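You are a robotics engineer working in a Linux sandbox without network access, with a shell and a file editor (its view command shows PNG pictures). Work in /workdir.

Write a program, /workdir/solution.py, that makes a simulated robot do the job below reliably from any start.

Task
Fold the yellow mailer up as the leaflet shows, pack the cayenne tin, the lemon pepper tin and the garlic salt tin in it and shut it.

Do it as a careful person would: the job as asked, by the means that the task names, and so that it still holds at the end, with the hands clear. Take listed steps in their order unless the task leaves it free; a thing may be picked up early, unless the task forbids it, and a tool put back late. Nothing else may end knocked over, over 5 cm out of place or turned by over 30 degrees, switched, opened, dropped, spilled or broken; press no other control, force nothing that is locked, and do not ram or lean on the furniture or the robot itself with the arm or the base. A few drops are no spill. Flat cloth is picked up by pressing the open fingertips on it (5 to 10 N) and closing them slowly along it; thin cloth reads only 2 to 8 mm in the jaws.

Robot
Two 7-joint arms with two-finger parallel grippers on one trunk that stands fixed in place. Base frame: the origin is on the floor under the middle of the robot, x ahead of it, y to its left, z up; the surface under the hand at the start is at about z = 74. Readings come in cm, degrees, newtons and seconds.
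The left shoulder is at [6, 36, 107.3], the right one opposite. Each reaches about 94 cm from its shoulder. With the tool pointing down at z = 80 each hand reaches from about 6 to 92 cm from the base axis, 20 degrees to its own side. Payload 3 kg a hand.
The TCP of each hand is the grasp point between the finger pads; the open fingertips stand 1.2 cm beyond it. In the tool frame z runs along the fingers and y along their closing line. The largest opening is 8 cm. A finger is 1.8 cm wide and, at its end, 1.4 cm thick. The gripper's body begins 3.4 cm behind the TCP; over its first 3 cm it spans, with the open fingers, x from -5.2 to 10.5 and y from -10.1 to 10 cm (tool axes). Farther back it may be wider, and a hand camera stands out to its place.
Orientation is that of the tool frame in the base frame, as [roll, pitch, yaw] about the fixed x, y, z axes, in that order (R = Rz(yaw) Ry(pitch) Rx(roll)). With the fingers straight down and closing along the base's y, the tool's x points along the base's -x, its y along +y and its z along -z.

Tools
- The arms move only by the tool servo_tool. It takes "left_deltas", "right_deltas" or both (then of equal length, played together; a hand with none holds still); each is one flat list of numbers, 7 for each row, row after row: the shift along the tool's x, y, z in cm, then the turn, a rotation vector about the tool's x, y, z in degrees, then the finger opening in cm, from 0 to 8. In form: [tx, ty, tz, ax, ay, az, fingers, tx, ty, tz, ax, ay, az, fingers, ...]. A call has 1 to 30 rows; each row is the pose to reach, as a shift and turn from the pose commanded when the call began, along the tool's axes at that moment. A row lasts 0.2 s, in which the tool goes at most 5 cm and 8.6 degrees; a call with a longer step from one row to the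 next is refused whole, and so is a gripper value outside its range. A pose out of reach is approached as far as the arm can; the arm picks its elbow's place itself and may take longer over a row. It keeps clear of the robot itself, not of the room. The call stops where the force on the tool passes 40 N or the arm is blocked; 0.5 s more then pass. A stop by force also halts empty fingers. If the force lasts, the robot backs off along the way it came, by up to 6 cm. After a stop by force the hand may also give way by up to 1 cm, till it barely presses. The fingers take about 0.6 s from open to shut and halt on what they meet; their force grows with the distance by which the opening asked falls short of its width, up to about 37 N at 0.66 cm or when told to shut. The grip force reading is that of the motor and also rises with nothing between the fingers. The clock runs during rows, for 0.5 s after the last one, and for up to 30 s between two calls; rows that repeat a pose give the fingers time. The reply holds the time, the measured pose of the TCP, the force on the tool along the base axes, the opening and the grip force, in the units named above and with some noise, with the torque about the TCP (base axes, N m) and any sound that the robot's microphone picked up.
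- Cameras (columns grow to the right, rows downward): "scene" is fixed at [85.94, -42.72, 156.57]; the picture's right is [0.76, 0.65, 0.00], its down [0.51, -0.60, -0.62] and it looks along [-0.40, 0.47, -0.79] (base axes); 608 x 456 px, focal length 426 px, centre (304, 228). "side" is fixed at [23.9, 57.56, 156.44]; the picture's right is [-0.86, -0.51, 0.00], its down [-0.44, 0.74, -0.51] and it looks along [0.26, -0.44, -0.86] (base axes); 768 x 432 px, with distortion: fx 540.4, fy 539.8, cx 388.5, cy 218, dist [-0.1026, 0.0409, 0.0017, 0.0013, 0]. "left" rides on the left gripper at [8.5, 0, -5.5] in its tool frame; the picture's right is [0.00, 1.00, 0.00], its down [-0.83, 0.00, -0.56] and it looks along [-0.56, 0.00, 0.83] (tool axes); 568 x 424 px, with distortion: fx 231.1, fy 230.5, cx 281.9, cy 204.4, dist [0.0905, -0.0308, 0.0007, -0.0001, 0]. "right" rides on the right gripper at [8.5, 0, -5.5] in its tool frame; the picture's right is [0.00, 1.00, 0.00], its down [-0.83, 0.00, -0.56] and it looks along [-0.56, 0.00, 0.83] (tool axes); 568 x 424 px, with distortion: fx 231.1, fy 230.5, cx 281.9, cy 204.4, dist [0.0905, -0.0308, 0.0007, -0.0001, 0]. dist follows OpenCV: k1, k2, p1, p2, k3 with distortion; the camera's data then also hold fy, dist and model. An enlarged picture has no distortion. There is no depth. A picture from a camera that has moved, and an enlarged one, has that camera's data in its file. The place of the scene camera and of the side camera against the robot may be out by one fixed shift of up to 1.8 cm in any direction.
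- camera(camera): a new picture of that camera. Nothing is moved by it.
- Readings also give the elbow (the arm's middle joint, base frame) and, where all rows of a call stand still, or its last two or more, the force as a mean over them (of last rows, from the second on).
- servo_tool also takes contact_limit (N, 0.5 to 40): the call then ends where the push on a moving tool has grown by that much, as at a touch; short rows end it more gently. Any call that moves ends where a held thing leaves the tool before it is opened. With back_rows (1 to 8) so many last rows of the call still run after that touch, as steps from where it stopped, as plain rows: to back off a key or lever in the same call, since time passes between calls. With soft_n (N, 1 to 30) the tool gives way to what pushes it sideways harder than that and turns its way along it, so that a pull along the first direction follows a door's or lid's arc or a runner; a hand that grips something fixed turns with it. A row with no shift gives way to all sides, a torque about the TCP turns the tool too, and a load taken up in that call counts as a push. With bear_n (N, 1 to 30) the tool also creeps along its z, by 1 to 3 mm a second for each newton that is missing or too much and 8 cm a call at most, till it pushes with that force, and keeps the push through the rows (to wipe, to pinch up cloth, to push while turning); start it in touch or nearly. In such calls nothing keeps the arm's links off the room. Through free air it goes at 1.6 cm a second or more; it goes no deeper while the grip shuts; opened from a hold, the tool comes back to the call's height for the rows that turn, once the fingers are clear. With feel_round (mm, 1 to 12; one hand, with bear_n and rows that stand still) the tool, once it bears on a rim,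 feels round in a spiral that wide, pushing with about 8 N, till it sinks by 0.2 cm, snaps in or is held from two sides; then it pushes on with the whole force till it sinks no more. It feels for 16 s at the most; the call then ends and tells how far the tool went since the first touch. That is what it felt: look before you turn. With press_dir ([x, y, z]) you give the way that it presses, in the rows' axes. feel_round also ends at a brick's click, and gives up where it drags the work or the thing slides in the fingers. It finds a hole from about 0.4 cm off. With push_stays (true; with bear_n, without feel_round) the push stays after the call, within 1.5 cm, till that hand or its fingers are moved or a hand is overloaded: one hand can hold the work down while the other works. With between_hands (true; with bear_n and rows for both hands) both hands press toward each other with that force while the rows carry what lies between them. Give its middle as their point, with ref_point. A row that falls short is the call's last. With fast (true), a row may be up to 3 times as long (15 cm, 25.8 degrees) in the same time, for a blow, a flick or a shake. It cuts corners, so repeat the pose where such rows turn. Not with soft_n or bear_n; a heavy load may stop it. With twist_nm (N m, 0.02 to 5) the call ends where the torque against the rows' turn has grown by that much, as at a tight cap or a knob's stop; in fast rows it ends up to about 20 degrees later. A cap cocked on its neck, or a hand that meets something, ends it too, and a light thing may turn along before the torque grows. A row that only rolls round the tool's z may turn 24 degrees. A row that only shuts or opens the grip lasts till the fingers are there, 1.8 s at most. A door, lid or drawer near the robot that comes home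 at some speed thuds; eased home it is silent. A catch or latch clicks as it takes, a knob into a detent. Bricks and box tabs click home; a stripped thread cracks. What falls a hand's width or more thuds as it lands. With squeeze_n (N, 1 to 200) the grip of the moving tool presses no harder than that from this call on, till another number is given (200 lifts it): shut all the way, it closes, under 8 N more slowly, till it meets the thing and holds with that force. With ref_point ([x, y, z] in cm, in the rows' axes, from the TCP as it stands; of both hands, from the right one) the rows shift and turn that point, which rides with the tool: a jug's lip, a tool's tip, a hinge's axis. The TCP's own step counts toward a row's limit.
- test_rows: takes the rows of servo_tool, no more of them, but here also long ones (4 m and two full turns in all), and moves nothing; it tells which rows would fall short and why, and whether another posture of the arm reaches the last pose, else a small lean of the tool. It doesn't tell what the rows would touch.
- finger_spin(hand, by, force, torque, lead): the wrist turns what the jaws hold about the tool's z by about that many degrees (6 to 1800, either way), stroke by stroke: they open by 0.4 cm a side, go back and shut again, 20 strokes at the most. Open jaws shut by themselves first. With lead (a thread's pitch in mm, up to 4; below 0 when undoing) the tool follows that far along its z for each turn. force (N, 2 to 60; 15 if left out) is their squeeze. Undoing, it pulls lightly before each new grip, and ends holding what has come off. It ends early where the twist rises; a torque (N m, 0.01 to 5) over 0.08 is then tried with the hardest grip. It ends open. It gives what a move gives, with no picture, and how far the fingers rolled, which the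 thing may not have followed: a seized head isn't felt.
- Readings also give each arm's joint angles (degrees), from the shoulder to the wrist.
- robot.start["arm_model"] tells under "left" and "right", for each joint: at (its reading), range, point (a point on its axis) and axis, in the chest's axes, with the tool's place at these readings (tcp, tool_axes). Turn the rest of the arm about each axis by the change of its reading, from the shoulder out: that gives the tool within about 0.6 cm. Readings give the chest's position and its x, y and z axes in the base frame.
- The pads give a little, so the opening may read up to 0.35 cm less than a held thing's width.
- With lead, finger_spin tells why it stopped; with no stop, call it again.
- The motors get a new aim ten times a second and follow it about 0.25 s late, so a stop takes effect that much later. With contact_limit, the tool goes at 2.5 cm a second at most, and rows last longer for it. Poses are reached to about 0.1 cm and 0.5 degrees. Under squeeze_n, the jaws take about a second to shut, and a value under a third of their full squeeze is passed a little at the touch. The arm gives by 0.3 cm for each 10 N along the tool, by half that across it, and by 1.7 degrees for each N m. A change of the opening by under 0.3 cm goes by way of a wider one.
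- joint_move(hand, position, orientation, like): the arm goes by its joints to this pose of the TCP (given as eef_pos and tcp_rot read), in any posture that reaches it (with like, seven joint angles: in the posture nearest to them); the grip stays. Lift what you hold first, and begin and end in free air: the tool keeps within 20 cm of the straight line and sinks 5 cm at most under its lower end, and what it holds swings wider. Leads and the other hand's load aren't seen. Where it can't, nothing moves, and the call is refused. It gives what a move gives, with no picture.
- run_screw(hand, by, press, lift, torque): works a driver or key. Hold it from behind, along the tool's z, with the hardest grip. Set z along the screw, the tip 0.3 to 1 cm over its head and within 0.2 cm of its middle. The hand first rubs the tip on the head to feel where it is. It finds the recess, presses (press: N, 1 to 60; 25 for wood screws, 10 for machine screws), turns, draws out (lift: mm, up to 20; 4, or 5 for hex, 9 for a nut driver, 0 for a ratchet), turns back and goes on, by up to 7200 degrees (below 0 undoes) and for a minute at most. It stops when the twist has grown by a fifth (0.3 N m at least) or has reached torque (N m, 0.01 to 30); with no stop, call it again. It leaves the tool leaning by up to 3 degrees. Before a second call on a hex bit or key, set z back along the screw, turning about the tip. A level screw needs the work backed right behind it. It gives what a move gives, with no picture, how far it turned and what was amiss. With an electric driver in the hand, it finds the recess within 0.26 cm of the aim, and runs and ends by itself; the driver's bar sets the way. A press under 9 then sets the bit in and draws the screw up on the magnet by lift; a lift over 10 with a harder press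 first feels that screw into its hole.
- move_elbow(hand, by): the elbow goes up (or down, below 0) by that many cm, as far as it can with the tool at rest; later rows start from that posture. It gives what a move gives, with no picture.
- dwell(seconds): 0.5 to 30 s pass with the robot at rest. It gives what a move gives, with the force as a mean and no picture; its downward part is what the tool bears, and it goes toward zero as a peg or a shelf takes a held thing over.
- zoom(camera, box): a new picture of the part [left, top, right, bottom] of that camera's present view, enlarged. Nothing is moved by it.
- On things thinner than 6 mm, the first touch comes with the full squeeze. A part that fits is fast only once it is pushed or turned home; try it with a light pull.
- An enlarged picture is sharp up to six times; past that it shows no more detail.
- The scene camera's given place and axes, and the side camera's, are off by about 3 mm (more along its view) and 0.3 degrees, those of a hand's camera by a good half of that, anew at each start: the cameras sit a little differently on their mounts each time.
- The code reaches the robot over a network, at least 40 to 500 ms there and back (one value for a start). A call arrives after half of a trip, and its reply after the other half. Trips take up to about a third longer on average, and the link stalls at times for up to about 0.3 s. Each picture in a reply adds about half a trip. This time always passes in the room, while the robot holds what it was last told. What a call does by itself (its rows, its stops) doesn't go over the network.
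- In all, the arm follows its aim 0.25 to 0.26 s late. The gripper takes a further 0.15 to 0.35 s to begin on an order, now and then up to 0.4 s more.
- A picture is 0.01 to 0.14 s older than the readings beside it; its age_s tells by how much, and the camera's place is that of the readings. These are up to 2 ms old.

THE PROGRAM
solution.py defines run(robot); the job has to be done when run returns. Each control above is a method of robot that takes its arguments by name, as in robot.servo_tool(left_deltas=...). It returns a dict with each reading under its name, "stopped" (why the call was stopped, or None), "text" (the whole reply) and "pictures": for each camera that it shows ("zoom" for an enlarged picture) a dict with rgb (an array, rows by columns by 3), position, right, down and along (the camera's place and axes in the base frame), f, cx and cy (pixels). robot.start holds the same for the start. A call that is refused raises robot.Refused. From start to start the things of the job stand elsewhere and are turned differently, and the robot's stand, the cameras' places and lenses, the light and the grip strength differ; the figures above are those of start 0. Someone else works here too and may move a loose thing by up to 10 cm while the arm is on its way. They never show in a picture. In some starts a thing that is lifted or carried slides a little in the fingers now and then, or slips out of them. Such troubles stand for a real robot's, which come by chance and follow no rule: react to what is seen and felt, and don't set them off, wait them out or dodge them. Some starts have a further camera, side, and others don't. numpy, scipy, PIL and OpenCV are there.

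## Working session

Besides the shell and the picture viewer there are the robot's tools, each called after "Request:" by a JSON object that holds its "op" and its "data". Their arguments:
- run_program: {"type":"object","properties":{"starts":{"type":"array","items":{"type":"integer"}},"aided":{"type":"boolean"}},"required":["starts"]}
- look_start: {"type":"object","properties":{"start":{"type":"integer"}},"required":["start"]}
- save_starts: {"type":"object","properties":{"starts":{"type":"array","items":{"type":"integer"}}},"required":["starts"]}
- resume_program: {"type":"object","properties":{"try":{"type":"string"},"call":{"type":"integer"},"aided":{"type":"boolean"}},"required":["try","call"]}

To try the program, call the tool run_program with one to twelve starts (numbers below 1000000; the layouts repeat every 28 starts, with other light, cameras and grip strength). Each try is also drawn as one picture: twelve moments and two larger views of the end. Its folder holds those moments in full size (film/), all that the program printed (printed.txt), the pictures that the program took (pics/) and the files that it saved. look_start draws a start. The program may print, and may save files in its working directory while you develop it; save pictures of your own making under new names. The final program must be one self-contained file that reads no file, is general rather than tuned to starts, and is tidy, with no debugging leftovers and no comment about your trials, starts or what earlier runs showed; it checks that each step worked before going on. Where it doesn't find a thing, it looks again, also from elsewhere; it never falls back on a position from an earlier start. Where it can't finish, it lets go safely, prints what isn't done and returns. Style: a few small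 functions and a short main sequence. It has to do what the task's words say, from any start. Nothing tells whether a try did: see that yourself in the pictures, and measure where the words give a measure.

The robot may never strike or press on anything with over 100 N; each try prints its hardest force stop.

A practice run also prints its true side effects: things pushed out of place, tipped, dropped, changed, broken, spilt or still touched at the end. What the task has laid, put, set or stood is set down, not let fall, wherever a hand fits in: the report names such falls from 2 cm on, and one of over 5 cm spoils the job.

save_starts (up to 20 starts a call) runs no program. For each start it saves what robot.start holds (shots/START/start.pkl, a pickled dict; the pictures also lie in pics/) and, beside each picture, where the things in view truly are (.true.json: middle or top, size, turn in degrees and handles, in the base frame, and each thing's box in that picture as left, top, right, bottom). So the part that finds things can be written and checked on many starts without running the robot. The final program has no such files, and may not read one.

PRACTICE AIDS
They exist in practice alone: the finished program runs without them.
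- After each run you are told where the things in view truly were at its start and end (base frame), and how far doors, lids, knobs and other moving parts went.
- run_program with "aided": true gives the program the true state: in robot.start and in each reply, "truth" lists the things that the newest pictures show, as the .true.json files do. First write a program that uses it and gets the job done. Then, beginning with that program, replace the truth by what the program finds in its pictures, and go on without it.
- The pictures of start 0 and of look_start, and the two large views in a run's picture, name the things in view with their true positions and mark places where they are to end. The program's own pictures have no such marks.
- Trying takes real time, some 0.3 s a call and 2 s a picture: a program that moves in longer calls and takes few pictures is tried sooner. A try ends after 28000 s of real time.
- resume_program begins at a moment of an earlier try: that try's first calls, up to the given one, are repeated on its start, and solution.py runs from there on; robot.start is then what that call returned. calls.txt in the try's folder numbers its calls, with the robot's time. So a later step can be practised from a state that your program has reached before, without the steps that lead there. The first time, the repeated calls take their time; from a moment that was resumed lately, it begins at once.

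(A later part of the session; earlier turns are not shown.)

Request:
{"op": "run_program", "data": {"starts": [6,34,131,41,117,119], "aided": true}}

```text
start 6: the program ran to its end; ended at 704 s after 356 calls; force stops 0; side effects: none; picture: runs/105_start6/film.png
truly, at the start (base frame, cm): yellow mailer middle [52.0, 25.0, 74.1], turned -64.0 degrees; cayenne tin middle [86.7, -9.2, 75.6], turned 148.0 degrees; yellow mailer inside top [52.3, 25.2, 74.3], turned -64.0 degrees; lemon pepper tin middle [81.8, -16.2, 75.6], turned 143.0 degrees; garlic salt tin middle [76.9, -23.1, 75.6], turned 149.0 degrees; yellow mailer back wall middle [59.3, 28.6, 74.1], turned to -0.0 degrees (shut 90.0, open 0.0); yellow mailer left outer wall middle [46.4, 36.6, 74.1], turned to -0.0 degrees (shut 90.0, open 0.0); yellow mailer front wall middle [44.7, 21.5, 74.1], turned to 0.0 degrees (shut 90.0, open 0.0); yellow mailer left back ear middle [54.0, 39.1, 74.1], turned to 0.0 degrees (shut 90.0, open 0.0); yellow mailer left front ear middle [39.7, 32.2, 74.1], turned to -0.0 degrees (shut 90.0, open 0.0); yellow mailer left wall top middle [45.0, 39.5, 74.1], turned to -0.0 degrees (shut 90.0, open 0.0); yellow mailer lid middle [66.4, 32.0, 74.1], turned to -0.0 degrees (shut 90.0, open 0.0); yellow mailer right outer wall middle [57.5, 13.5, 74.1], turned to -0.0 degrees (shut 90.0, open 0.0); yellow mailer right back ear middle [64.2, 17.9, 74.1], turned to 0.0 degrees (shut 90.0, open 0.0); yellow mailer left inner wall middle [43.6, 42.4, 74.1], turned to -0.0 degrees (shut 90.0, open 0.0); yellow mailer left lid wing middle [61.7, 41.8, 74.1], turned to 0.0 degrees (shut 90.0, open 0.0)
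truly, at the end (base frame, cm): yellow mailer middle [49.9, 21.6, 74.1], turned -90.0 degrees; cayenne tin middle [50.4, 16.5, 75.1], turned -178.0 degrees; yellow mailer inside top [50.3, 21.6, 74.3], turned -90.0 degrees; lemon pepper tin middle [50.3, 26.6, 75.1], turned -178.0 degrees; garlic salt tin middle [50.5, 21.7, 75.1], turned -178.0 degrees; yellow mailer right wall top middle [50.0, 12.1, 80.1], turned to 89.8 degrees (shut 90.0, open 0.0); yellow mailer left wall top middle [49.8, 31.2, 80.1], turned to 81.9 degrees (shut 90.0, open 0.0); yellow mailer right front ear middle [46.7, 12.1, 77.2], turned to 89.5 degrees (shut 90.0, open 0.0); yellow mailer right outer wall middle [50.0, 11.8, 77.1], turned to 89.5 degrees (shut 90.0, open 0.0); yellow mailer left front ear middle [46.6, 31.1, 77.2], turned to 89.4 degrees (shut 90.0, open 0.0); yellow mailer right lid wing middle [50.0, 12.9, 77.7], turned to 88.9 degrees (shut 90.0, open 0.0); yellow mailer right inner wall middle [50.0, 12.5, 77.2], turned to 89.5 degrees (shut 90.0, open 0.0); yellow mailer left outer wall middle [49.8, 31.5, 77.1], turned to 89.6 degrees (shut 90.0, open 0.0); yellow mailer right back ear middle [52.8, 12.2, 76.9], turned to 89.4 degrees (shut 90.0, open 0.0); yellow mailer left inner wall middle [49.8, 30.8, 77.3], turned to 97.3 degrees (shut 90.0, open 0.0); yellow mailer left lid wing middle [49.9, 30.2, 77.7], turned to 93.2 degrees (shut 90.0, open 0.0)
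truly, parts that move: yellow mailer back wall turns from 90 (shut) to 0 (open) degrees: -0 at the start, -0 to 144.8 on the way, 91.3 at the end; yellow mailer left outer wall turns from 90 (shut) to 0 (open) degrees: -0 at the start, -0.3 to 90.6 on the way, 89.6 at the end; yellow mailer front wall turns from 90 (shut) to 0 (open) degrees: 0 at the start, 0 to 95.9 on the way, 83.6 at the end; yellow mailer left back ear turns from 90 (shut) to 0 (open) degrees: 0 at the start, -23.5 to 142.2 on the way, 89.5 at the end; yellow mailer left front ear turns from 90 (shut) to 0 (open) degrees: -0 at the start, -0 to 168.4 on the way, 89.4 at the end; yellow mailer left wall top turns from 90 (shut) to 0 (open) degrees: -0 at the start, -0 to 84.5 on the way, 81.9 at the end; yellow mailer lid turns from 90 (shut) to 0 (open) degrees: -0 at the start, -57.2 to 90.7 on the way, 90.6 at the end; yellow mailer right outer wall turns from 90 (shut) to 0 (open) degrees: -0 at the start, -0 to 90.5 on the way, 89.5 at the end
DONE 701.9
elbow (-36.53, 'overlook') raised 10

start 34: the program ran to its end; ended at 767 s after 403 calls; force stops 1, the hardest at 40 N; side effects: none; picture: runs/105_start34/film.png
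truly, at the start (base frame, cm): yellow mailer middle [52.0, 25.0, 74.1], turned -64.0 degrees; cayenne tin middle [86.7, -9.2, 75.6], turned 148.0 degrees; yellow mailer inside top [52.3, 25.2, 74.3], turned -64.0 degrees; lemon pepper tin middle [81.8, -16.2, 75.6], turned 143.0 degrees; garlic salt tin middle [76.9, -23.1, 75.6], turned 149.0 degrees; yellow mailer back wall middle [59.3, 28.6, 74.1], turned to -0.0 degrees (shut 90.0, open 0.0); yellow mailer right back ear middle [64.2, 17.9, 74.1], turned to 0.0 degrees (shut 90.0, open 0.0); yellow mailer lid middle [66.4, 32.0, 74.1], turned to -0.0 degrees (shut 90.0, open 0.0); yellow mailer right outer wall middle [57.5, 13.5, 74.1], turned to -0.0 degrees (shut 90.0, open 0.0); yellow mailer right lid wing middle [71.2, 22.3, 74.1], turned to 0.0 degrees (shut 90.0, open 0.0); yellow mailer front wall middle [44.7, 21.5, 74.1], turned to 0.0 degrees (shut 90.0, open 0.0); yellow mailer right wall top middle [59.0, 10.6, 74.1], turned to -0.0 degrees (shut 90.0, open 0.0); yellow mailer left back ear middle [54.0, 39.1, 74.1], turned to 0.0 degrees (shut 90.0, open 0.0); yellow mailer right front ear middle [49.9, 11.0, 74.1], turned to -0.0 degrees (shut 90.0, open 0.0); yellow mailer left outer wall middle [46.4, 36.6, 74.1], turned to -0.0 degrees (shut 90.0, open 0.0); yellow mailer left lid wing middle [61.7, 41.8, 74.1], turned to 0.0 degrees (shut 90.0, open 0.0)
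truly, at the end (base frame, cm): yellow mailer middle [50.0, 23.2, 74.1], turned -88.0 degrees; cayenne tin middle [50.7, 18.2, 75.1], turned -178.0 degrees; lemon pepper tin middle [50.3, 28.4, 75.1], turned -177.0 degrees; garlic salt tin middle [50.7, 23.2, 75.1], turned -178.0 degrees; yellow mailer right wall top middle [50.4, 13.7, 80.0], turned to 93.9 degrees (shut 90.0, open 0.0); yellow mailer left wall top middle [49.5, 32.7, 80.1], turned to 82.7 degrees (shut 90.0, open 0.0); yellow mailer right front ear middle [47.2, 13.5, 77.2], turned to 89.4 degrees (shut 90.0, open 0.0); yellow mailer right outer wall middle [50.4, 13.3, 77.1], turned to 89.6 degrees (shut 90.0, open 0.0); yellow mailer right lid wing middle [50.4, 14.5, 77.7], turned to 90.8 degrees (shut 90.0, open 0.0); yellow mailer left front ear middle [46.4, 32.5, 77.2], turned to 89.4 degrees (shut 90.0, open 0.0); yellow mailer right inner wall middle [50.3, 14.0, 77.1], turned to 85.4 degrees (shut 90.0, open 0.0); yellow mailer left outer wall middle [49.5, 33.0, 77.1], turned to 89.6 degrees (shut 90.0, open 0.0); yellow mailer right back ear middle [53.2, 13.8, 76.9], turned to 89.5 degrees (shut 90.0, open 0.0); yellow mailer left inner wall middle [49.6, 32.3, 77.3], turned to 96.6 degrees (shut 90.0, open 0.0); yellow mailer left lid wing middle [49.7, 31.8, 77.7], turned to 93.1 degrees (shut 90.0, open 0.0); yellow mailer left back ear middle [52.4, 32.8, 76.9], turned to 89.5 degrees (shut 90.0, open 0.0)
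truly, parts that move: yellow mailer back wall turns from 90 (shut) to 0 (open) degrees: -0 at the start, -0.1 to 142.1 on the way, 91.3 at the end; yellow mailer right back ear turns from 90 (shut) to 0 (open) degrees: 0 at the start, -15.5 to 146.6 on the way, 89.5 at the end; yellow mailer lid turns from 90 (shut) to 0 (open) degrees: -0 at the start, -54.7 to 91 on the way, 90.9 at the end; yellow mailer right outer wall turns from 90 (shut) to 0 (open) degrees: -0 at the start, -0 to 90.5 on the way, 89.6 at the end; yellow mailer right lid wing turns from 90 (shut) to 0 (open) degrees: 0 at the start, 0 to 172 on the way, 90.8 at the end; yellow mailer front wall turns from 90 (shut) to 0 (open) degrees: 0 at the start, 0 to 96.3 on the way, 84.7 at the end; yellow mailer right wall top turns from 90 (shut) to 0 (open) degrees: -0 at the start, -0 to 93.9 on the way, 93.9 at the end; yellow mailer left back ear turns from 90 (shut) to 0 (open) degrees: 0 at the start, -16 to 144.9 on the way, 89.5 at the end
DONE 765.7
elbow (-36.23, 'overlook') raised 10

start 131: the program ran to its end; ended at 720 s after 345 calls; force stops 0; side effects: none; picture: runs/105_start131/film.png
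truly, at the start (base frame, cm): yellow mailer middle [36.8, 10.3, 74.1], turned -103.0 degrees; cayenne tin middle [70.5, -13.0, 75.6], turned 100.0 degrees; yellow mailer inside top [37.2, 10.2, 74.3], turned -103.0 degrees; lemon pepper tin middle [62.1, -14.0, 75.6], turned 95.0 degrees; garlic salt tin middle [53.6, -15.0, 75.6], turned 101.0 degrees; small teal board middle [62.1, -14.0, 74.4], turned 97.0 degrees; yellow mailer left back ear middle [47.2, 20.0, 74.1], turned to 0.0 degrees (shut 90.0, open 0.0); yellow mailer left lid wing middle [54.9, 17.3, 74.1], turned to 0.0 degrees (shut 90.0, open 0.0); yellow mailer back wall middle [44.8, 8.5, 74.1], turned to -0.0 degrees (shut 90.0, open 0.0); yellow mailer lid middle [52.5, 6.7, 74.1], turned to -0.0 degrees (shut 90.0, open 0.0); yellow mailer left outer wall middle [39.7, 22.8, 74.1], turned to -0.0 degrees (shut 90.0, open 0.0); yellow mailer left wall top middle [40.4, 26.0, 74.1], turned to -0.0 degrees (shut 90.0, open 0.0); yellow mailer right lid wing middle [50.1, -3.9, 74.1], turned to 0.0 degrees (shut 90.0, open 0.0); yellow mailer left inner wall middle [41.1, 29.1, 74.1], turned to -0.0 degrees (shut 90.0, open 0.0); yellow mailer leaflet middle [77.4, 22.7, 87.3], turned -101.0 degrees; yellow mailer tuck flap middle [59.9, 5.1, 74.1], turned to -0.0 degrees (shut 90.0, open 0.0)
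truly, at the end (base frame, cm): yellow mailer middle [45.4, 21.2, 74.1], turned -90.0 degrees; cayenne tin middle [46.0, 15.7, 75.1], turned 0.0 degrees; yellow mailer inside top [45.8, 21.2, 74.3], turned -90.0 degrees; lemon pepper tin middle [46.1, 26.4, 75.1], turned 0.0 degrees; garlic salt tin middle [46.0, 21.3, 75.1], turned 0.0 degrees; yellow mailer right wall top middle [45.5, 11.7, 80.0], turned to 92.4 degrees (shut 90.0, open 0.0); yellow mailer left wall top middle [45.3, 30.8, 80.1], turned to 85.5 degrees (shut 90.0, open 0.0); yellow mailer right front ear middle [42.3, 11.7, 77.2], turned to 89.5 degrees (shut 90.0, open 0.0); yellow mailer right outer wall middle [45.5, 11.4, 77.1], turned to 89.5 degrees (shut 90.0, open 0.0); yellow mailer left front ear middle [42.1, 30.7, 77.2], turned to 89.4 degrees (shut 90.0, open 0.0); yellow mailer right lid wing middle [45.6, 12.5, 77.7], turned to 89.0 degrees (shut 90.0, open 0.0); yellow mailer right inner wall middle [45.5, 12.1, 77.2], turned to 86.9 degrees (shut 90.0, open 0.0); yellow mailer left outer wall middle [45.3, 31.1, 77.1], turned to 89.5 degrees (shut 90.0, open 0.0); yellow mailer right back ear middle [48.3, 11.7, 76.9], turned to 89.4 degrees (shut 90.0, open 0.0); yellow mailer left inner wall middle [45.3, 30.4, 77.2], turned to 93.8 degrees (shut 90.0, open 0.0); yellow mailer left lid wing middle [45.4, 29.8, 77.7], turned to 93.7 degrees (shut 90.0, open 0.0)
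truly, parts that move: yellow mailer left back ear turns from 90 (shut) to 0 (open) degrees: 0 at the start, -21 to 145.7 on the way, 89.5 at the end; yellow mailer left lid wing turns from 90 (shut) to 0 (open) degrees: 0 at the start, -1.4 to 172 on the way, 93.7 at the end; yellow mailer back wall turns from 90 (shut) to 0 (open) degrees: -0 at the start, -0 to 143.9 on the way, 91.3 at the end; yellow mailer lid turns from 90 (shut) to 0 (open) degrees: -0 at the start, -56.8 to 91.4 on the way, 91.3 at the end; yellow mailer left outer wall turns from 90 (shut) to 0 (open) degrees: -0 at the start, -0 to 90.4 on the way, 89.5 at the end; yellow mailer left wall top turns from 90 (shut) to 0 (open) degrees: -0 at the start, -0 to 88.8 on the way, 85.5 at the end; yellow mailer right lid wing turns from 90 (shut) to 0 (open) degrees: 0 at the start, 0 to 164.7 on the way, 89 at the end; yellow mailer left inner wall turns from 90 (shut) to 0 (open) degrees: -0 at the start, -0 to 110.5 on the way, 93.8 at the end
DONE 717.8
elbow (-36.43, 'overlook') raised 12

start 41: the program ran to its end; ended at 649 s after 342 calls; force stops 1, the hardest at 40 N; side effects: none; picture: runs/105_start41/film.png
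truly, at the start (base frame, cm): yellow mailer middle [61.4, 17.6, 74.1], turned 72.0 degrees; cayenne tin middle [48.3, -11.9, 75.6], turned -169.0 degrees; yellow mailer inside top [61.0, 17.7, 74.3], turned 72.0 degrees; lemon pepper tin middle [49.6, -20.3, 75.6], turned -174.0 degrees; garlic salt tin middle [50.8, -28.7, 75.6], turned -168.0 degrees; yellow mailer back wall middle [53.7, 20.1, 74.1], turned to -0.0 degrees (shut 90.0, open 0.0); small teal board middle [49.6, -20.3, 74.4], turned -172.0 degrees; yellow mailer left back ear middle [50.2, 8.9, 74.1], turned to 0.0 degrees (shut 90.0, open 0.0); yellow mailer front wall middle [69.1, 15.1, 74.1], turned to 0.0 degrees (shut 90.0, open 0.0); yellow mailer left outer wall middle [57.4, 5.4, 74.1], turned to -0.0 degrees (shut 90.0, open 0.0); yellow mailer lid middle [46.1, 22.5, 74.1], turned to -0.0 degrees (shut 90.0, open 0.0); yellow mailer right back ear middle [57.4, 31.2, 74.1], turned to 0.0 degrees (shut 90.0, open 0.0); yellow mailer right outer wall middle [65.3, 29.8, 74.1], turned to -0.0 degrees (shut 90.0, open 0.0); yellow mailer left wall top middle [56.4, 2.3, 74.1], turned to -0.0 degrees (shut 90.0, open 0.0); yellow mailer left front ear middle [65.3, 4.0, 74.1], turned to -0.0 degrees (shut 90.0, open 0.0); yellow mailer left lid wing middle [42.8, 12.2, 74.1], turned to 0.0 degrees (shut 90.0, open 0.0)
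truly, at the end (base frame, cm): yellow mailer middle [49.8, 21.8, 74.1], turned -90.0 degrees; cayenne tin middle [50.4, 16.5, 75.1], turned 179.0 degrees; yellow mailer inside top [50.2, 21.8, 74.3], turned -90.0 degrees; lemon pepper tin middle [50.4, 26.6, 75.1], turned -179.0 degrees; garlic salt tin middle [50.2, 21.6, 75.1], turned 180.0 degrees; yellow mailer right wall top middle [49.8, 12.3, 80.1], turned to 90.4 degrees (shut 90.0, open 0.0); yellow mailer left wall top middle [49.7, 31.3, 80.1], turned to 84.7 degrees (shut 90.0, open 0.0); yellow mailer right front ear middle [46.6, 12.3, 77.2], turned to 89.5 degrees (shut 90.0, open 0.0); yellow mailer right outer wall middle [49.8, 11.9, 77.1], turned to 89.5 degrees (shut 90.0, open 0.0); yellow mailer right lid wing middle [49.9, 13.2, 77.8], turned to 92.1 degrees (shut 90.0, open 0.0); yellow mailer left front ear middle [46.5, 31.3, 77.2], turned to 89.4 degrees (shut 90.0, open 0.0); yellow mailer right inner wall middle [49.8, 12.7, 77.2], turned to 88.9 degrees (shut 90.0, open 0.0); yellow mailer left outer wall middle [49.7, 31.6, 77.1], turned to 89.5 degrees (shut 90.0, open 0.0); yellow mailer left inner wall middle [49.7, 30.9, 77.2], turned to 94.6 degrees (shut 90.0, open 0.0); yellow mailer left lid wing middle [49.8, 30.4, 77.8], turned to 93.5 degrees (shut 90.0, open 0.0); yellow mailer left back ear middle [52.6, 31.3, 76.9], turned to 89.5 degrees (shut 90.0, open 0.0)
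truly, parts that move: yellow mailer back wall turns from 90 (shut) to 0 (open) degrees: -0 at the start, -0 to 144.1 on the way, 91.3 at the end; yellow mailer left back ear turns from 90 (shut) to 0 (open) degrees: 0 at the start, -21.3 to 145.5 on the way, 89.5 at the end; yellow mailer front wall turns from 90 (shut) to 0 (open) degrees: 0 at the start, 0 to 97.1 on the way, 83.7 at the end; yellow mailer left outer wall turns from 90 (shut) to 0 (open) degrees: -0 at the start, -0 to 90.5 on the way, 89.5 at the end; yellow mailer lid turns from 90 (shut) to 0 (open) degrees: -0 at the start, -56.4 to 89.9 on the way, 89.8 at the end; yellow mailer right back ear turns from 90 (shut) to 0 (open) degrees: 0 at the start, -21.3 to 141.5 on the way, 89.4 at the end; yellow mailer right outer wall turns from 90 (shut) to 0 (open) degrees: -0 at the start, -0 to 90.5 on the way, 89.5 at the end; yellow mailer left wall top turns from 90 (shut) to 0 (open) degrees: -0 at the start, -0 to 89.5 on the way, 84.7 at the end
DONE 648.1
elbow (-38.39, 'overlook') raised 8

start 117: the program ran to its end; ended at 633 s after 310 calls; force stops 0; side effects: none; picture: runs/105_start117/film.png
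truly, at the start (base frame, cm): yellow mailer middle [43.6, 19.5, 74.1], turned -26.0 degrees; cayenne tin middle [39.0, -8.6, 75.6], turned -139.0 degrees; yellow mailer inside top [43.8, 19.8, 74.3], turned -26.0 degrees; lemon pepper tin middle [44.2, -15.3, 75.6], turned -144.0 degrees; garlic salt tin middle [49.4, -22.0, 75.6], turned -138.0 degrees; yellow mailer leaflet middle [78.8, 28.2, 87.3], turned -101.0 degrees; yellow mailer right back ear middle [57.7, 21.5, 74.1], turned to 0.0 degrees (shut 90.0, open 0.0); yellow mailer right lid wing middle [60.4, 29.2, 74.1], turned to 0.0 degrees (shut 90.0, open 0.0); yellow mailer right outer wall middle [55.2, 13.9, 74.1], turned to -0.0 degrees (shut 90.0, open 0.0); yellow mailer right wall top middle [58.1, 12.4, 74.1], turned to -0.0 degrees (shut 90.0, open 0.0); yellow mailer back wall middle [47.2, 26.8, 74.1], turned to -0.0 degrees (shut 90.0, open 0.0); yellow mailer lid middle [50.7, 33.9, 74.1], turned to -0.0 degrees (shut 90.0, open 0.0); yellow mailer right inner wall middle [61.0, 11.0, 74.1], turned to -0.0 degrees (shut 90.0, open 0.0); small teal board middle [44.2, -15.3, 74.4], turned -142.0 degrees; yellow mailer tuck flap middle [54.0, 40.7, 74.1], turned to -0.0 degrees (shut 90.0, open 0.0); yellow mailer right front ear middle [50.7, 7.2, 74.1], turned to -0.0 degrees (shut 90.0, open 0.0)
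truly, at the end (base frame, cm): yellow mailer middle [46.2, 21.7, 74.1], turned -90.0 degrees; cayenne tin middle [46.6, 16.6, 75.1], turned -180.0 degrees; yellow mailer inside top [46.6, 21.7, 74.3], turned -90.0 degrees; lemon pepper tin middle [46.6, 26.9, 75.1], turned 179.0 degrees; garlic salt tin middle [46.6, 21.8, 75.1], turned 180.0 degrees; yellow mailer right wall top middle [46.2, 12.2, 80.0], turned to 92.1 degrees (shut 90.0, open 0.0); yellow mailer left wall top middle [46.2, 31.3, 80.1], turned to 85.2 degrees (shut 90.0, open 0.0); yellow mailer right front ear middle [43.0, 12.2, 77.2], turned to 89.4 degrees (shut 90.0, open 0.0); yellow mailer right outer wall middle [46.2, 11.9, 77.1], turned to 89.5 degrees (shut 90.0, open 0.0); yellow mailer right lid wing middle [46.3, 13.0, 77.7], turned to 89.1 degrees (shut 90.0, open 0.0); yellow mailer right inner wall middle [46.2, 12.6, 77.2], turned to 87.2 degrees (shut 90.0, open 0.0); yellow mailer left front ear middle [43.0, 31.3, 77.2], turned to 89.4 degrees (shut 90.0, open 0.0); yellow mailer left outer wall middle [46.2, 31.6, 77.1], turned to 89.5 degrees (shut 90.0, open 0.0); yellow mailer right back ear middle [49.0, 12.2, 76.9], turned to 89.5 degrees (shut 90.0, open 0.0); yellow mailer left inner wall middle [46.2, 30.9, 77.2], turned to 94.1 degrees (shut 90.0, open 0.0); yellow mailer left lid wing middle [46.3, 30.3, 77.7], turned to 93.7 degrees (shut 90.0, open 0.0)
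truly, parts that move: yellow mailer right back ear turns from 90 (shut) to 0 (open) degrees: 0 at the start, -24.1 to 139 on the way, 89.5 at the end; yellow mailer right lid wing turns from 90 (shut) to 0 (open) degrees: 0 at the start, 0 to 167.2 on the way, 89.1 at the end; yellow mailer right outer wall turns from 90 (shut) to 0 (open) degrees: -0 at the start, -0 to 90.5 on the way, 89.5 at the end; yellow mailer right wall top turns from 90 (shut) to 0 (open) degrees: -0 at the start, -0 to 92.2 on the way, 92.1 at the end; yellow mailer back wall turns from 90 (shut) to 0 (open) degrees: -0 at the start, -0 to 145.1 on the way, 91.3 at the end; yellow mailer lid turns from 90 (shut) to 0 (open) degrees: -0 at the start, -57.8 to 91.3 on the way, 91.3 at the end; yellow mailer right inner wall turns from 90 (shut) to 0 (open) degrees: -0 at the start, -0 to 109.1 on the way, 87.2 at the end; yellow mailer tuck flap turns from 90 (shut) to 0 (open) degrees: -0 at the start, -0 to 110.1 on the way, 88.1 at the end
DONE 630.6
elbow (-36.82, 'overlook') raised 7

start 119: the program ran to its end; ended at 756 s after 341 calls; force stops 1, the hardest at 40 N; side effects: none; picture: runs/105_start119/film.png
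truly, at the start (base frame, cm): yellow mailer middle [56.7, 24.2, 74.1], turned 163.0 degrees; cayenne tin middle [73.3, -22.4, 75.6], turned 61.0 degrees; yellow mailer inside top [56.5, 23.9, 74.3], turned 163.0 degrees; lemon pepper tin middle [66.1, -17.9, 75.6], turned 56.0 degrees; garlic salt tin middle [59.0, -13.4, 75.6], turned 62.0 degrees; yellow mailer right outer wall middle [44.4, 28.0, 74.1], turned to -0.0 degrees (shut 90.0, open 0.0); yellow mailer back wall middle [54.3, 16.5, 74.1], turned to -0.0 degrees (shut 90.0, open 0.0); yellow mailer right back ear middle [43.1, 20.1, 74.1], turned to 0.0 degrees (shut 90.0, open 0.0); yellow mailer front wall middle [59.0, 32.0, 74.1], turned to 0.0 degrees (shut 90.0, open 0.0); yellow mailer right front ear middle [47.8, 35.3, 74.1], turned to -0.0 degrees (shut 90.0, open 0.0); yellow mailer right wall top middle [41.3, 29.0, 74.1], turned to -0.0 degrees (shut 90.0, open 0.0); yellow mailer right inner wall middle [38.2, 29.9, 74.1], turned to -0.0 degrees (shut 90.0, open 0.0); yellow mailer right lid wing middle [41.6, 12.1, 74.1], turned to 0.0 degrees (shut 90.0, open 0.0); yellow mailer lid middle [51.9, 8.9, 74.1], turned to -0.0 degrees (shut 90.0, open 0.0); yellow mailer left outer wall middle [68.9, 20.5, 74.1], turned to -0.0 degrees (shut 90.0, open 0.0); yellow mailer left back ear middle [65.5, 13.2, 74.1], turned to 0.0 degrees (shut 90.0, open 0.0)
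truly, at the end (base frame, cm): yellow mailer middle [49.8, 22.0, 74.1], turned -89.0 degrees; cayenne tin middle [50.6, 16.7, 75.1], turned 1.0 degrees; yellow mailer inside top [50.2, 22.0, 74.3], turned -89.0 degrees; lemon pepper tin middle [50.3, 27.0, 75.1], turned 1.0 degrees; garlic salt tin middle [50.5, 21.7, 75.1], turned 1.0 degrees; yellow mailer right wall top middle [50.0, 12.5, 80.0], turned to 90.7 degrees (shut 90.0, open 0.0); yellow mailer left wall top middle [49.7, 31.5, 80.1], turned to 86.1 degrees (shut 90.0, open 0.0); yellow mailer right front ear middle [46.8, 12.4, 77.2], turned to 89.5 degrees (shut 90.0, open 0.0); yellow mailer right outer wall middle [50.0, 12.1, 77.1], turned to 89.5 degrees (shut 90.0, open 0.0); yellow mailer right lid wing middle [50.1, 13.3, 77.7], turned to 90.4 degrees (shut 90.0, open 0.0); yellow mailer left front ear middle [46.4, 31.4, 77.2], turned to 89.4 degrees (shut 90.0, open 0.0); yellow mailer right inner wall middle [50.0, 12.8, 77.2], turned to 88.6 degrees (shut 90.0, open 0.0); yellow mailer left outer wall middle [49.7, 31.8, 77.1], turned to 89.5 degrees (shut 90.0, open 0.0); yellow mailer right back ear middle [52.8, 12.5, 76.9], turned to 89.4 degrees (shut 90.0, open 0.0); yellow mailer left inner wall middle [49.7, 31.1, 77.2], turned to 93.2 degrees (shut 90.0, open 0.0); yellow mailer left lid wing middle [49.8, 30.6, 77.7], turned to 92.0 degrees (shut 90.0, open 0.0)
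truly, parts that move: yellow mailer right outer wall turns from 90 (shut) to 0 (open) degrees: -0 at the start, -0 to 90.6 on the way, 89.5 at the end; yellow mailer back wall turns from 90 (shut) to 0 (open) degrees: -0 at the start, -0.5 to 146 on the way, 91.3 at the end; yellow mailer right back ear turns from 90 (shut) to 0 (open) degrees: 0 at the start, -26.9 to 143.1 on the way, 89.4 at the end; yellow mailer front wall turns from 90 (shut) to 0 (open) degrees: 0 at the start, 0 to 96.1 on the way, 83.8 at the end; yellow mailer right front ear turns from 90 (shut) to 0 (open) degrees: -0 at the start, -0 to 168.7 on the way, 89.5 at the end; yellow mailer right wall top turns from 90 (shut) to 0 (open) degrees: -0 at the start, -0.9 to 92.6 on the way, 90.7 at the end; yellow mailer right inner wall turns from 90 (shut) to 0 (open) degrees: -0 at the start, -0.7 to 111.2 on the way, 88.6 at the end; yellow mailer right lid wing turns from 90 (shut) to 0 (open) degrees: 0 at the start, 0 to 166.1 on the way, 90.4 at the end
DONE 753.6
elbow (-36.5, 'overlook') raised 7
```

```bash
cd /workdir; grep "SEAT\|left the tool\|latch_hem" runs/105_start*/log.txt | cut -c1-220 | head -100; cat mk.sh; wc -l src/*.py
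```

```text
runs/105_start117/log.txt:[95] roll_hem:888 L[-8.43 -0.93  3.25] g3.29 M[ 46.6  24.1 -90.6] bw=75 lbe=91 liw=82 low=89 lwt=59 stopped in row 10 (left hand): the held thing left the tool; the commanded pose is now the mea
runs/105_start117/log.txt:[96] roll_hem:888 L[-8.53 -0.9   2.99] F[2.4 0.  0.4] liw=89 lwt=56 stopped in row 3 (left hand): the held thing left the tool; the commanded pose is now the measured one
runs/105_start117/log.txt:[106] latch_hem:913 L[-9.54 -1.04  2.29] F[-3.4  0.5 -1.5] g0.92 bw=83 liw=110 lwt=70
runs/105_start117/log.txt:[107] latch_hem:914 L[-9.55 -1.04  2.29] F[-2.7  0.2 -1. ] g0.93 
runs/105_start117/log.txt:[108] latch_hem:915 L[-9.56 -0.91  1.57] d[-0.07 -0.05  0.74] F[-4.5 -3.1 24.8] g0.96 liw=92 lwt=89 heard: click
runs/105_start117/log.txt:[109] latch_hem:916 L[-9.57 -1.16  1.79] d[-0.07 -0.16 -0.31] F[-4.5  2.2 -4.5] g0.97 
runs/105_start117/log.txt:[110] latch_hem:918 L[-9.42 -1.17  1.91] 
runs/105_start117/log.txt:[111] latch_hem:920 L[-9.56 -1.07  9.  ] 
runs/105_start117/log.txt:[111] latch_hem t=275   
runs/105_start117/log.txt:[150] sink_hem:903 R[ 8.75 -1.1   1.61] g4.52 M[ 46.5  29.2 -90. ] riw=60 stopped in row 1 (right hand): the held thing left the tool; the commanded pose is now the measured one
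runs/105_start117/log.txt:[152] latch_hem:913 R[ 9.49 -0.99  2.42] F[ 0.3 -0.8  2.2] g0.92 riw=109 rwt=71
runs/105_start117/log.txt:[153] latch_hem:914 R[ 9.49 -0.99  2.42] F[-0.2  0.6  2.8] g0.9 
runs/105_start117/log.txt:[154] latch_hem:915 R[ 9.42 -0.83  1.55] d[ 0.09 -0.08  0.71] F[ 6.3 -4.9 23.6] g0.91 riw=90 rwt=90 heard: click
runs/105_start117/log.txt:[155] latch_hem:916 R[ 9.62 -1.13  1.59] d[ 0.12 -0.13 -0.51] F[-4.2  0.3  0.8] g0.91 
runs/105_start117/log.txt:[156] latch_hem:918 R[ 9.65 -1.14  1.6 ] 
runs/105_start117/log.txt:[157] latch_hem:920 R[ 9.54 -1.07  8.77] rlwg=67
runs/105_start117/log.txt:[157] latch_hem t=377   
runs/105_start117/log.txt:[207] SEAT pick_tin red [-0.02  0.02 -0.48] 0 
runs/105_start117/log.txt:[212] SEAT stow_tin red [-0.03 -0.03 -0.48] 0 diff 0.16
runs/105_start117/log.txt:[229] SEAT pick_tin green [ 0.13 -0.03 -0.39] 0 
runs/105_start117/log.txt:[234] SEAT stow_tin green [ 0.11 -0.06 -0.41] 0 diff 0.11
runs/105_start117/log.txt:[251] SEAT pick_tin blue [-0.17  0.03 -0.62] 0 
runs/105_start117/log.txt:[256] SEAT stow_tin blue [-0.21  0.02 -0.75] 1 diff 0.14
runs/105_start117/log.txt:[286] tuck_in:1222 L[ 1.   -2.21 10.35] F[ 0.1 -2.4  2.5] l=50 riw=88 tf=80 stopped in row 3 (left hand): the held thing left the tool; the commanded pose is now the measured one
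runs/105_start119/log.txt:[133] latch_hem:913 L[-9.51 -1.03  2.37] F[-0.3 -0.7 -3.1] g0.9 M[ 50.3  24.  -90.6] bw=83 lbe=90 liw=110 lwt=70
runs/105_start119/log.txt:[134] latch_hem:914 L[-9.53 -1.05  2.33] g0.92 
runs/105_start119/log.txt:[135] latch_hem:915 L[-9.51 -0.86  1.58] d[-0.01 -0.04  0.74] F[-1.  -2.8 24.6] g0.95 liw=91 lwt=89 heard: click
runs/105_start119/log.txt:[136] latch_hem:916 L[-9.6  -1.21  1.78] d[-0.1  -0.21 -0.32] F[-2.4  1.4 -4.7] g0.95 M[ 50.1  24.1 -89.6] 
runs/105_start119/log.txt:[137] latch_hem:918 L[-9.51 -1.29  1.88] 
runs/105_start119/log.txt:[138] latch_hem:920 L[-9.5  -1.03  8.88] 
runs/105_start119/log.txt:[138] latch_hem t=362   
runs/105_start119/log.txt:[178] latch_hem:913 R[ 9.47 -1.06  2.39] F[-3.6  0.7 -3. ] g0.89 M[ 50.   29.1 -90.3] riw=111 rwt=69
runs/105_start119/log.txt:[179] latch_hem:914 R[ 9.47 -1.08  2.41] F[-2.3 -0.2 -4.3] g0.92 
runs/105_start119/log.txt:[180] latch_hem:915 R[ 9.41 -0.88  1.57] d[ 0.09 -0.08  0.77] F[ 5.9 -5.2 25.7] g0.95 riw=90 rwt=90 heard: click
runs/105_start119/log.txt:[181] latch_hem:916 R[ 9.59 -1.21  1.61] d[ 0.09 -0.21 -0.49] F[-6.8  2.1 -1.5] g0.95 
runs/105_start119/log.txt:[182] latch_hem:918 R[ 9.6  -1.21  1.61] 
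runs/105_start119/log.txt:[183] latch_hem:920 R[ 9.6  -1.03  8.56] rlwg=69
runs/105_start119/log.txt:[183] latch_hem t=467   
runs/105_start119/log.txt:[234] SEAT pick_tin red [-0.21  0.01 -0.5 ] 0 
runs/105_start119/log.txt:[240] SEAT stow_tin red [-0.14 -0.03 -0.48] 0 diff 0.10
runs/105_start119/log.txt:[258] SEAT pick_tin green [-0.1  -0.06 -0.34] 0 
runs/105_start119/log.txt:[264] SEAT stow_tin green [-0.19 -0.02 -0.34] 0 diff 0.13
runs/105_start119/log.txt:[282] SEAT pick_tin blue [-0.12 -0.05 -0.46] 0 
runs/105_start119/log.txt:[288] SEAT stow_tin blue [-0.13  0.03 -0.49] 0 diff 0.15
runs/105_start131/log.txt:[109] latch_hem:913 L[-9.57 -0.96  2.47] F[-2.9 -0.5 -3.3] g0.92 M[ 45.9  23.5 -90.5] bw=82 liw=110 lwt=70
runs/105_start131/log.txt:[110] latch_hem:914 L[-9.56 -0.95  2.43] F[-5.4  0.8 -2. ] g0.93 
runs/105_start131/log.txt:[111] latch_hem:915 L[-9.57 -0.8   1.58] d[-0.07 -0.07  0.78] F[-4.6 -4.3 26.1] g0.96 liw=92 lwt=89 heard: click
runs/105_start131/log.txt:[112] latch_hem:916 L[-9.62 -1.14  1.88] F[-4.2  2.4 -4.3] g0.97 
runs/105_start131/log.txt:[113] latch_hem:918 L[-9.5  -1.21  2.04] 
runs/105_start131/log.txt:[114] latch_hem:920 L[-9.43 -1.06  9.01] 
runs/105_start131/log.txt:[114] latch_hem t=292   
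runs/105_start131/log.txt:[172] roll_hem:888 R[ 8.42 -1.    2.64] M[ 45.8  29.3 -89.8] rbe=90 riw=57 row=90 rwt=90 stopped in row 10 (right hand): the held thing left the tool; the commanded pose is now the measured one
runs/105_start131/log.txt:[177] latch_hem:913 R[ 9.45 -1.04  2.34] g0.9 riw=109 rwt=71
runs/105_start131/log.txt:[178] latch_hem:914 R[ 9.46 -1.05  2.34] F[-0.1 -0.2 -3.2] g0.91 
runs/105_start131/log.txt:[179] latch_hem:915 R[ 9.38 -0.86  1.56] d[ 0.16 -0.09  0.77] F[10.8 -5.7 25.7] g0.92 riw=91 rwt=90 heard: click
runs/105_start131/log.txt:[180] latch_hem:916 R[ 9.6  -1.22  1.6 ] d[ 0.1  -0.22 -0.5 ] F[-2.6  0.6 -1.7] g0.91 M[ 45.7  29.1 -90.5] 
runs/105_start131/log.txt:[181] latch_hem:918 R[ 9.76 -1.29  1.62] 
runs/105_start131/log.txt:[182] latch_hem:920 R[ 9.56 -1.04  8.78] 
runs/105_start131/log.txt:[182] latch_hem t=444   
runs/105_start131/log.txt:[234] SEAT pick_tin red [-0.2   0.02 -0.47] 0 
runs/105_start131/log.txt:[241] SEAT stow_tin red [-0.24 -0.03 -0.45] 0 diff 0.17
runs/105_start131/log.txt:[260] SEAT pick_tin green [-0.13 -0.05 -0.4 ] 0 
runs/105_start131/log.txt:[266] SEAT stow_tin green [-0.12 -0.05 -0.39] 0 diff 0.16
runs/105_start131/log.txt:[285] SEAT pick_tin blue [-0.09 -0.02 -0.34] 0 
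runs/105_start131/log.txt:[292] SEAT stow_tin blue [-0.1  -0.07 -0.32] 0 diff 0.19
runs/105_start34/log.txt:[119] sink_hem:902 L[-8.62 -0.84  1.89] g4.62 M[ 50.1  23.9 -90.7] bw=76 lbe=89 liw=88 lwt=60 stopped in row 24 (left hand): the held thing left the tool; the commanded pose is now the measured o
runs/105_start34/log.txt:[125] latch_hem:913 L[-9.5  -0.9   2.24] F[-4.4 -0.3 -2.8] g0.9 bw=82 liw=111 lwt=69
runs/105_start34/log.txt:[126] latch_hem:914 L[-9.49 -0.91  2.25] F[-4.3 -0.3 -1.9] g0.9 
runs/105_start34/log.txt:[127] latch_hem:915 L[-9.52 -0.7   1.64] d[-0.08 -0.09  0.77] F[-5.7 -5.7 25.5] g0.92 liw=97 lwt=84 heard: click
runs/105_start34/log.txt:[128] latch_hem:916 L[-9.64 -1.21  1.83] d[-0.14 -0.21 -0.27] F[-3.   1.5 -4. ] g0.92 M[ 49.8  24.  -89.7] 
runs/105_start34/log.txt:[129] latch_hem:918 L[-9.49 -1.32  1.92] lfe=89
runs/105_start34/log.txt:[130] latch_hem:920 L[-9.45 -1.08  8.9 ] 
runs/105_start34/log.txt:[130] latch_hem t=326   
runs/105_start34/log.txt:[170] sink_hem:903 R[ 8.68 -1.2   1.64] g4.47 M[ 50.5  29.2 -89.7] riw=62 stopped in row 1 (right hand): the held thing left the tool; the commanded pose is now the measured one
runs/105_start34/log.txt:[172] latch_hem:913 R[ 9.44 -1.02  2.38] F[-0.1 -2.6 -1.2] g0.88 riw=110 rwt=70
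runs/105_start34/log.txt:[173] latch_hem:914 R[ 9.45 -1.02  2.38] g0.94 
runs/105_start34/log.txt:[174] latch_hem:915 R[ 9.39 -0.83  1.59] d[ 0.14 -0.1   0.77] F[ 9.5 -6.5 25.8] g0.95 riw=91 rwt=89 heard: click
runs/105_start34/log.txt:[175] latch_hem:916 R[ 9.61 -1.14  1.59] d[ 0.11 -0.14 -0.51] F[-3.6  2.5  0.1] g0.94 M[ 50.3  29.  -90.5] 
runs/105_start34/log.txt:[176] latch_hem:918 R[ 9.75 -1.25  1.59] d[ 0.25 -0.25 -0.51] F[-0.3 -0.2  2.3] 
runs/105_start34/log.txt:[177] latch_hem:920 R[ 9.75 -1.07  8.27] rlwg=71
runs/105_start34/log.txt:[177] latch_hem t=421   
runs/105_start34/log.txt:[236] SEAT pick_tin red [-0.    0.05 -0.03] 0 
runs/105_start34/log.txt:[253] SEAT pick_tin red [-0.17 -0.03 -0.61] 0 
runs/105_start34/log.txt:[258] SEAT stow_tin red [-0.11  0.03 -0.62] 0 diff 0.05
runs/105_start34/log.txt:[279] SEAT pick_tin red [-0.16 -0.01 -0.52] 0 
runs/105_start34/log.txt:[284] SEAT stow_tin red [-0.12 -0.01 -0.56] 0 diff 0.07
runs/105_start34/log.txt:[302] SEAT pick_tin green [-0.17  0.02 -0.49] 0 
runs/105_start34/log.txt:[319] SEAT pick_tin green [-0.11 -0.03 -0.52] 0 
runs/105_start34/log.txt:[324] SEAT stow_tin green [-0.15 -0.03 -0.58] 0 diff 0.05
runs/105_start34/log.txt:[342] SEAT pick_tin blue [-0.33  0.02 -0.58] 0 
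runs/105_start34/log.txt:[348] SEAT stow_tin blue [-0.32  0.02 -0.59] 0 diff 0.07
runs/105_start41/log.txt:[97] sink_hem:897 L[-8.73 -1.03  2.37] M[ 50.1  23.9 -90. ] lbe=89 lfe=91 liw=100 lwt=53 stopped in row 4 (left hand): the held thing left the tool; the commanded pose is now the measured one
runs/105_start41/log.txt:[102] sink_hem:902 L[-8.7  -0.92  1.85] F[-2. -3.  5.] g3.28 bw=78 lbe=94 liw=91 lwt=62 stopped in row 18 (left hand): the held thing left the tool; the commanded pose is now the measured one
runs/105_start41/log.txt:[107] latch_hem:913 L[-9.49 -0.91  2.2 ] F[-6.8  1.2  0.6] g0.88 M[ 50.2  23.7 -90.5] bw=82 lbe=90 liw=110 lwt=70
runs/105_start41/log.txt:[108] latch_hem:914 L[-9.48 -0.91  2.2 ] F[-5.9 -0.3 -1. ] g0.93 
runs/105_start41/log.txt:[109] latch_hem:915 L[-9.5  -0.76  1.59] d[-0.08 -0.05  0.66] F[-5.2 -3.3 21.9] g0.94 liw=94 lwt=87 heard: click
runs/105_start41/log.txt:[110] latch_hem:916 L[-9.56 -1.06  1.83] d[-0.06 -0.06 -0.27] F[-5.7  2.5 -0.4] g0.96 
runs/105_start41/log.txt:[111] latch_hem:918 L[-9.35 -1.14  2.07] M[ 50.   23.9 -89.8] 
runs/105_start41/log.txt:[112] latch_hem:920 L[-9.4  -0.97  8.9 ] 
runs/105_start41/log.txt:[112] latch_hem t=277   
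#!/bin/bash
# mk.sh [dev] : src/*.py (+ dev tail + stdin) -> solution.py
cd /workdir; cat src/[0-9]*.py > solution.py
[ "$1" = dev ] && cat dev.py - >> solution.py
python3 -m py_compile solution.py
  101 src/1_base.py
  225 src/2_arm.py
  167 src/3_see.py
  131 src/4_flat.py
  381 src/5_fold.py
  247 src/6_pack.py
   32 src/7_main.py
 1284 total
```

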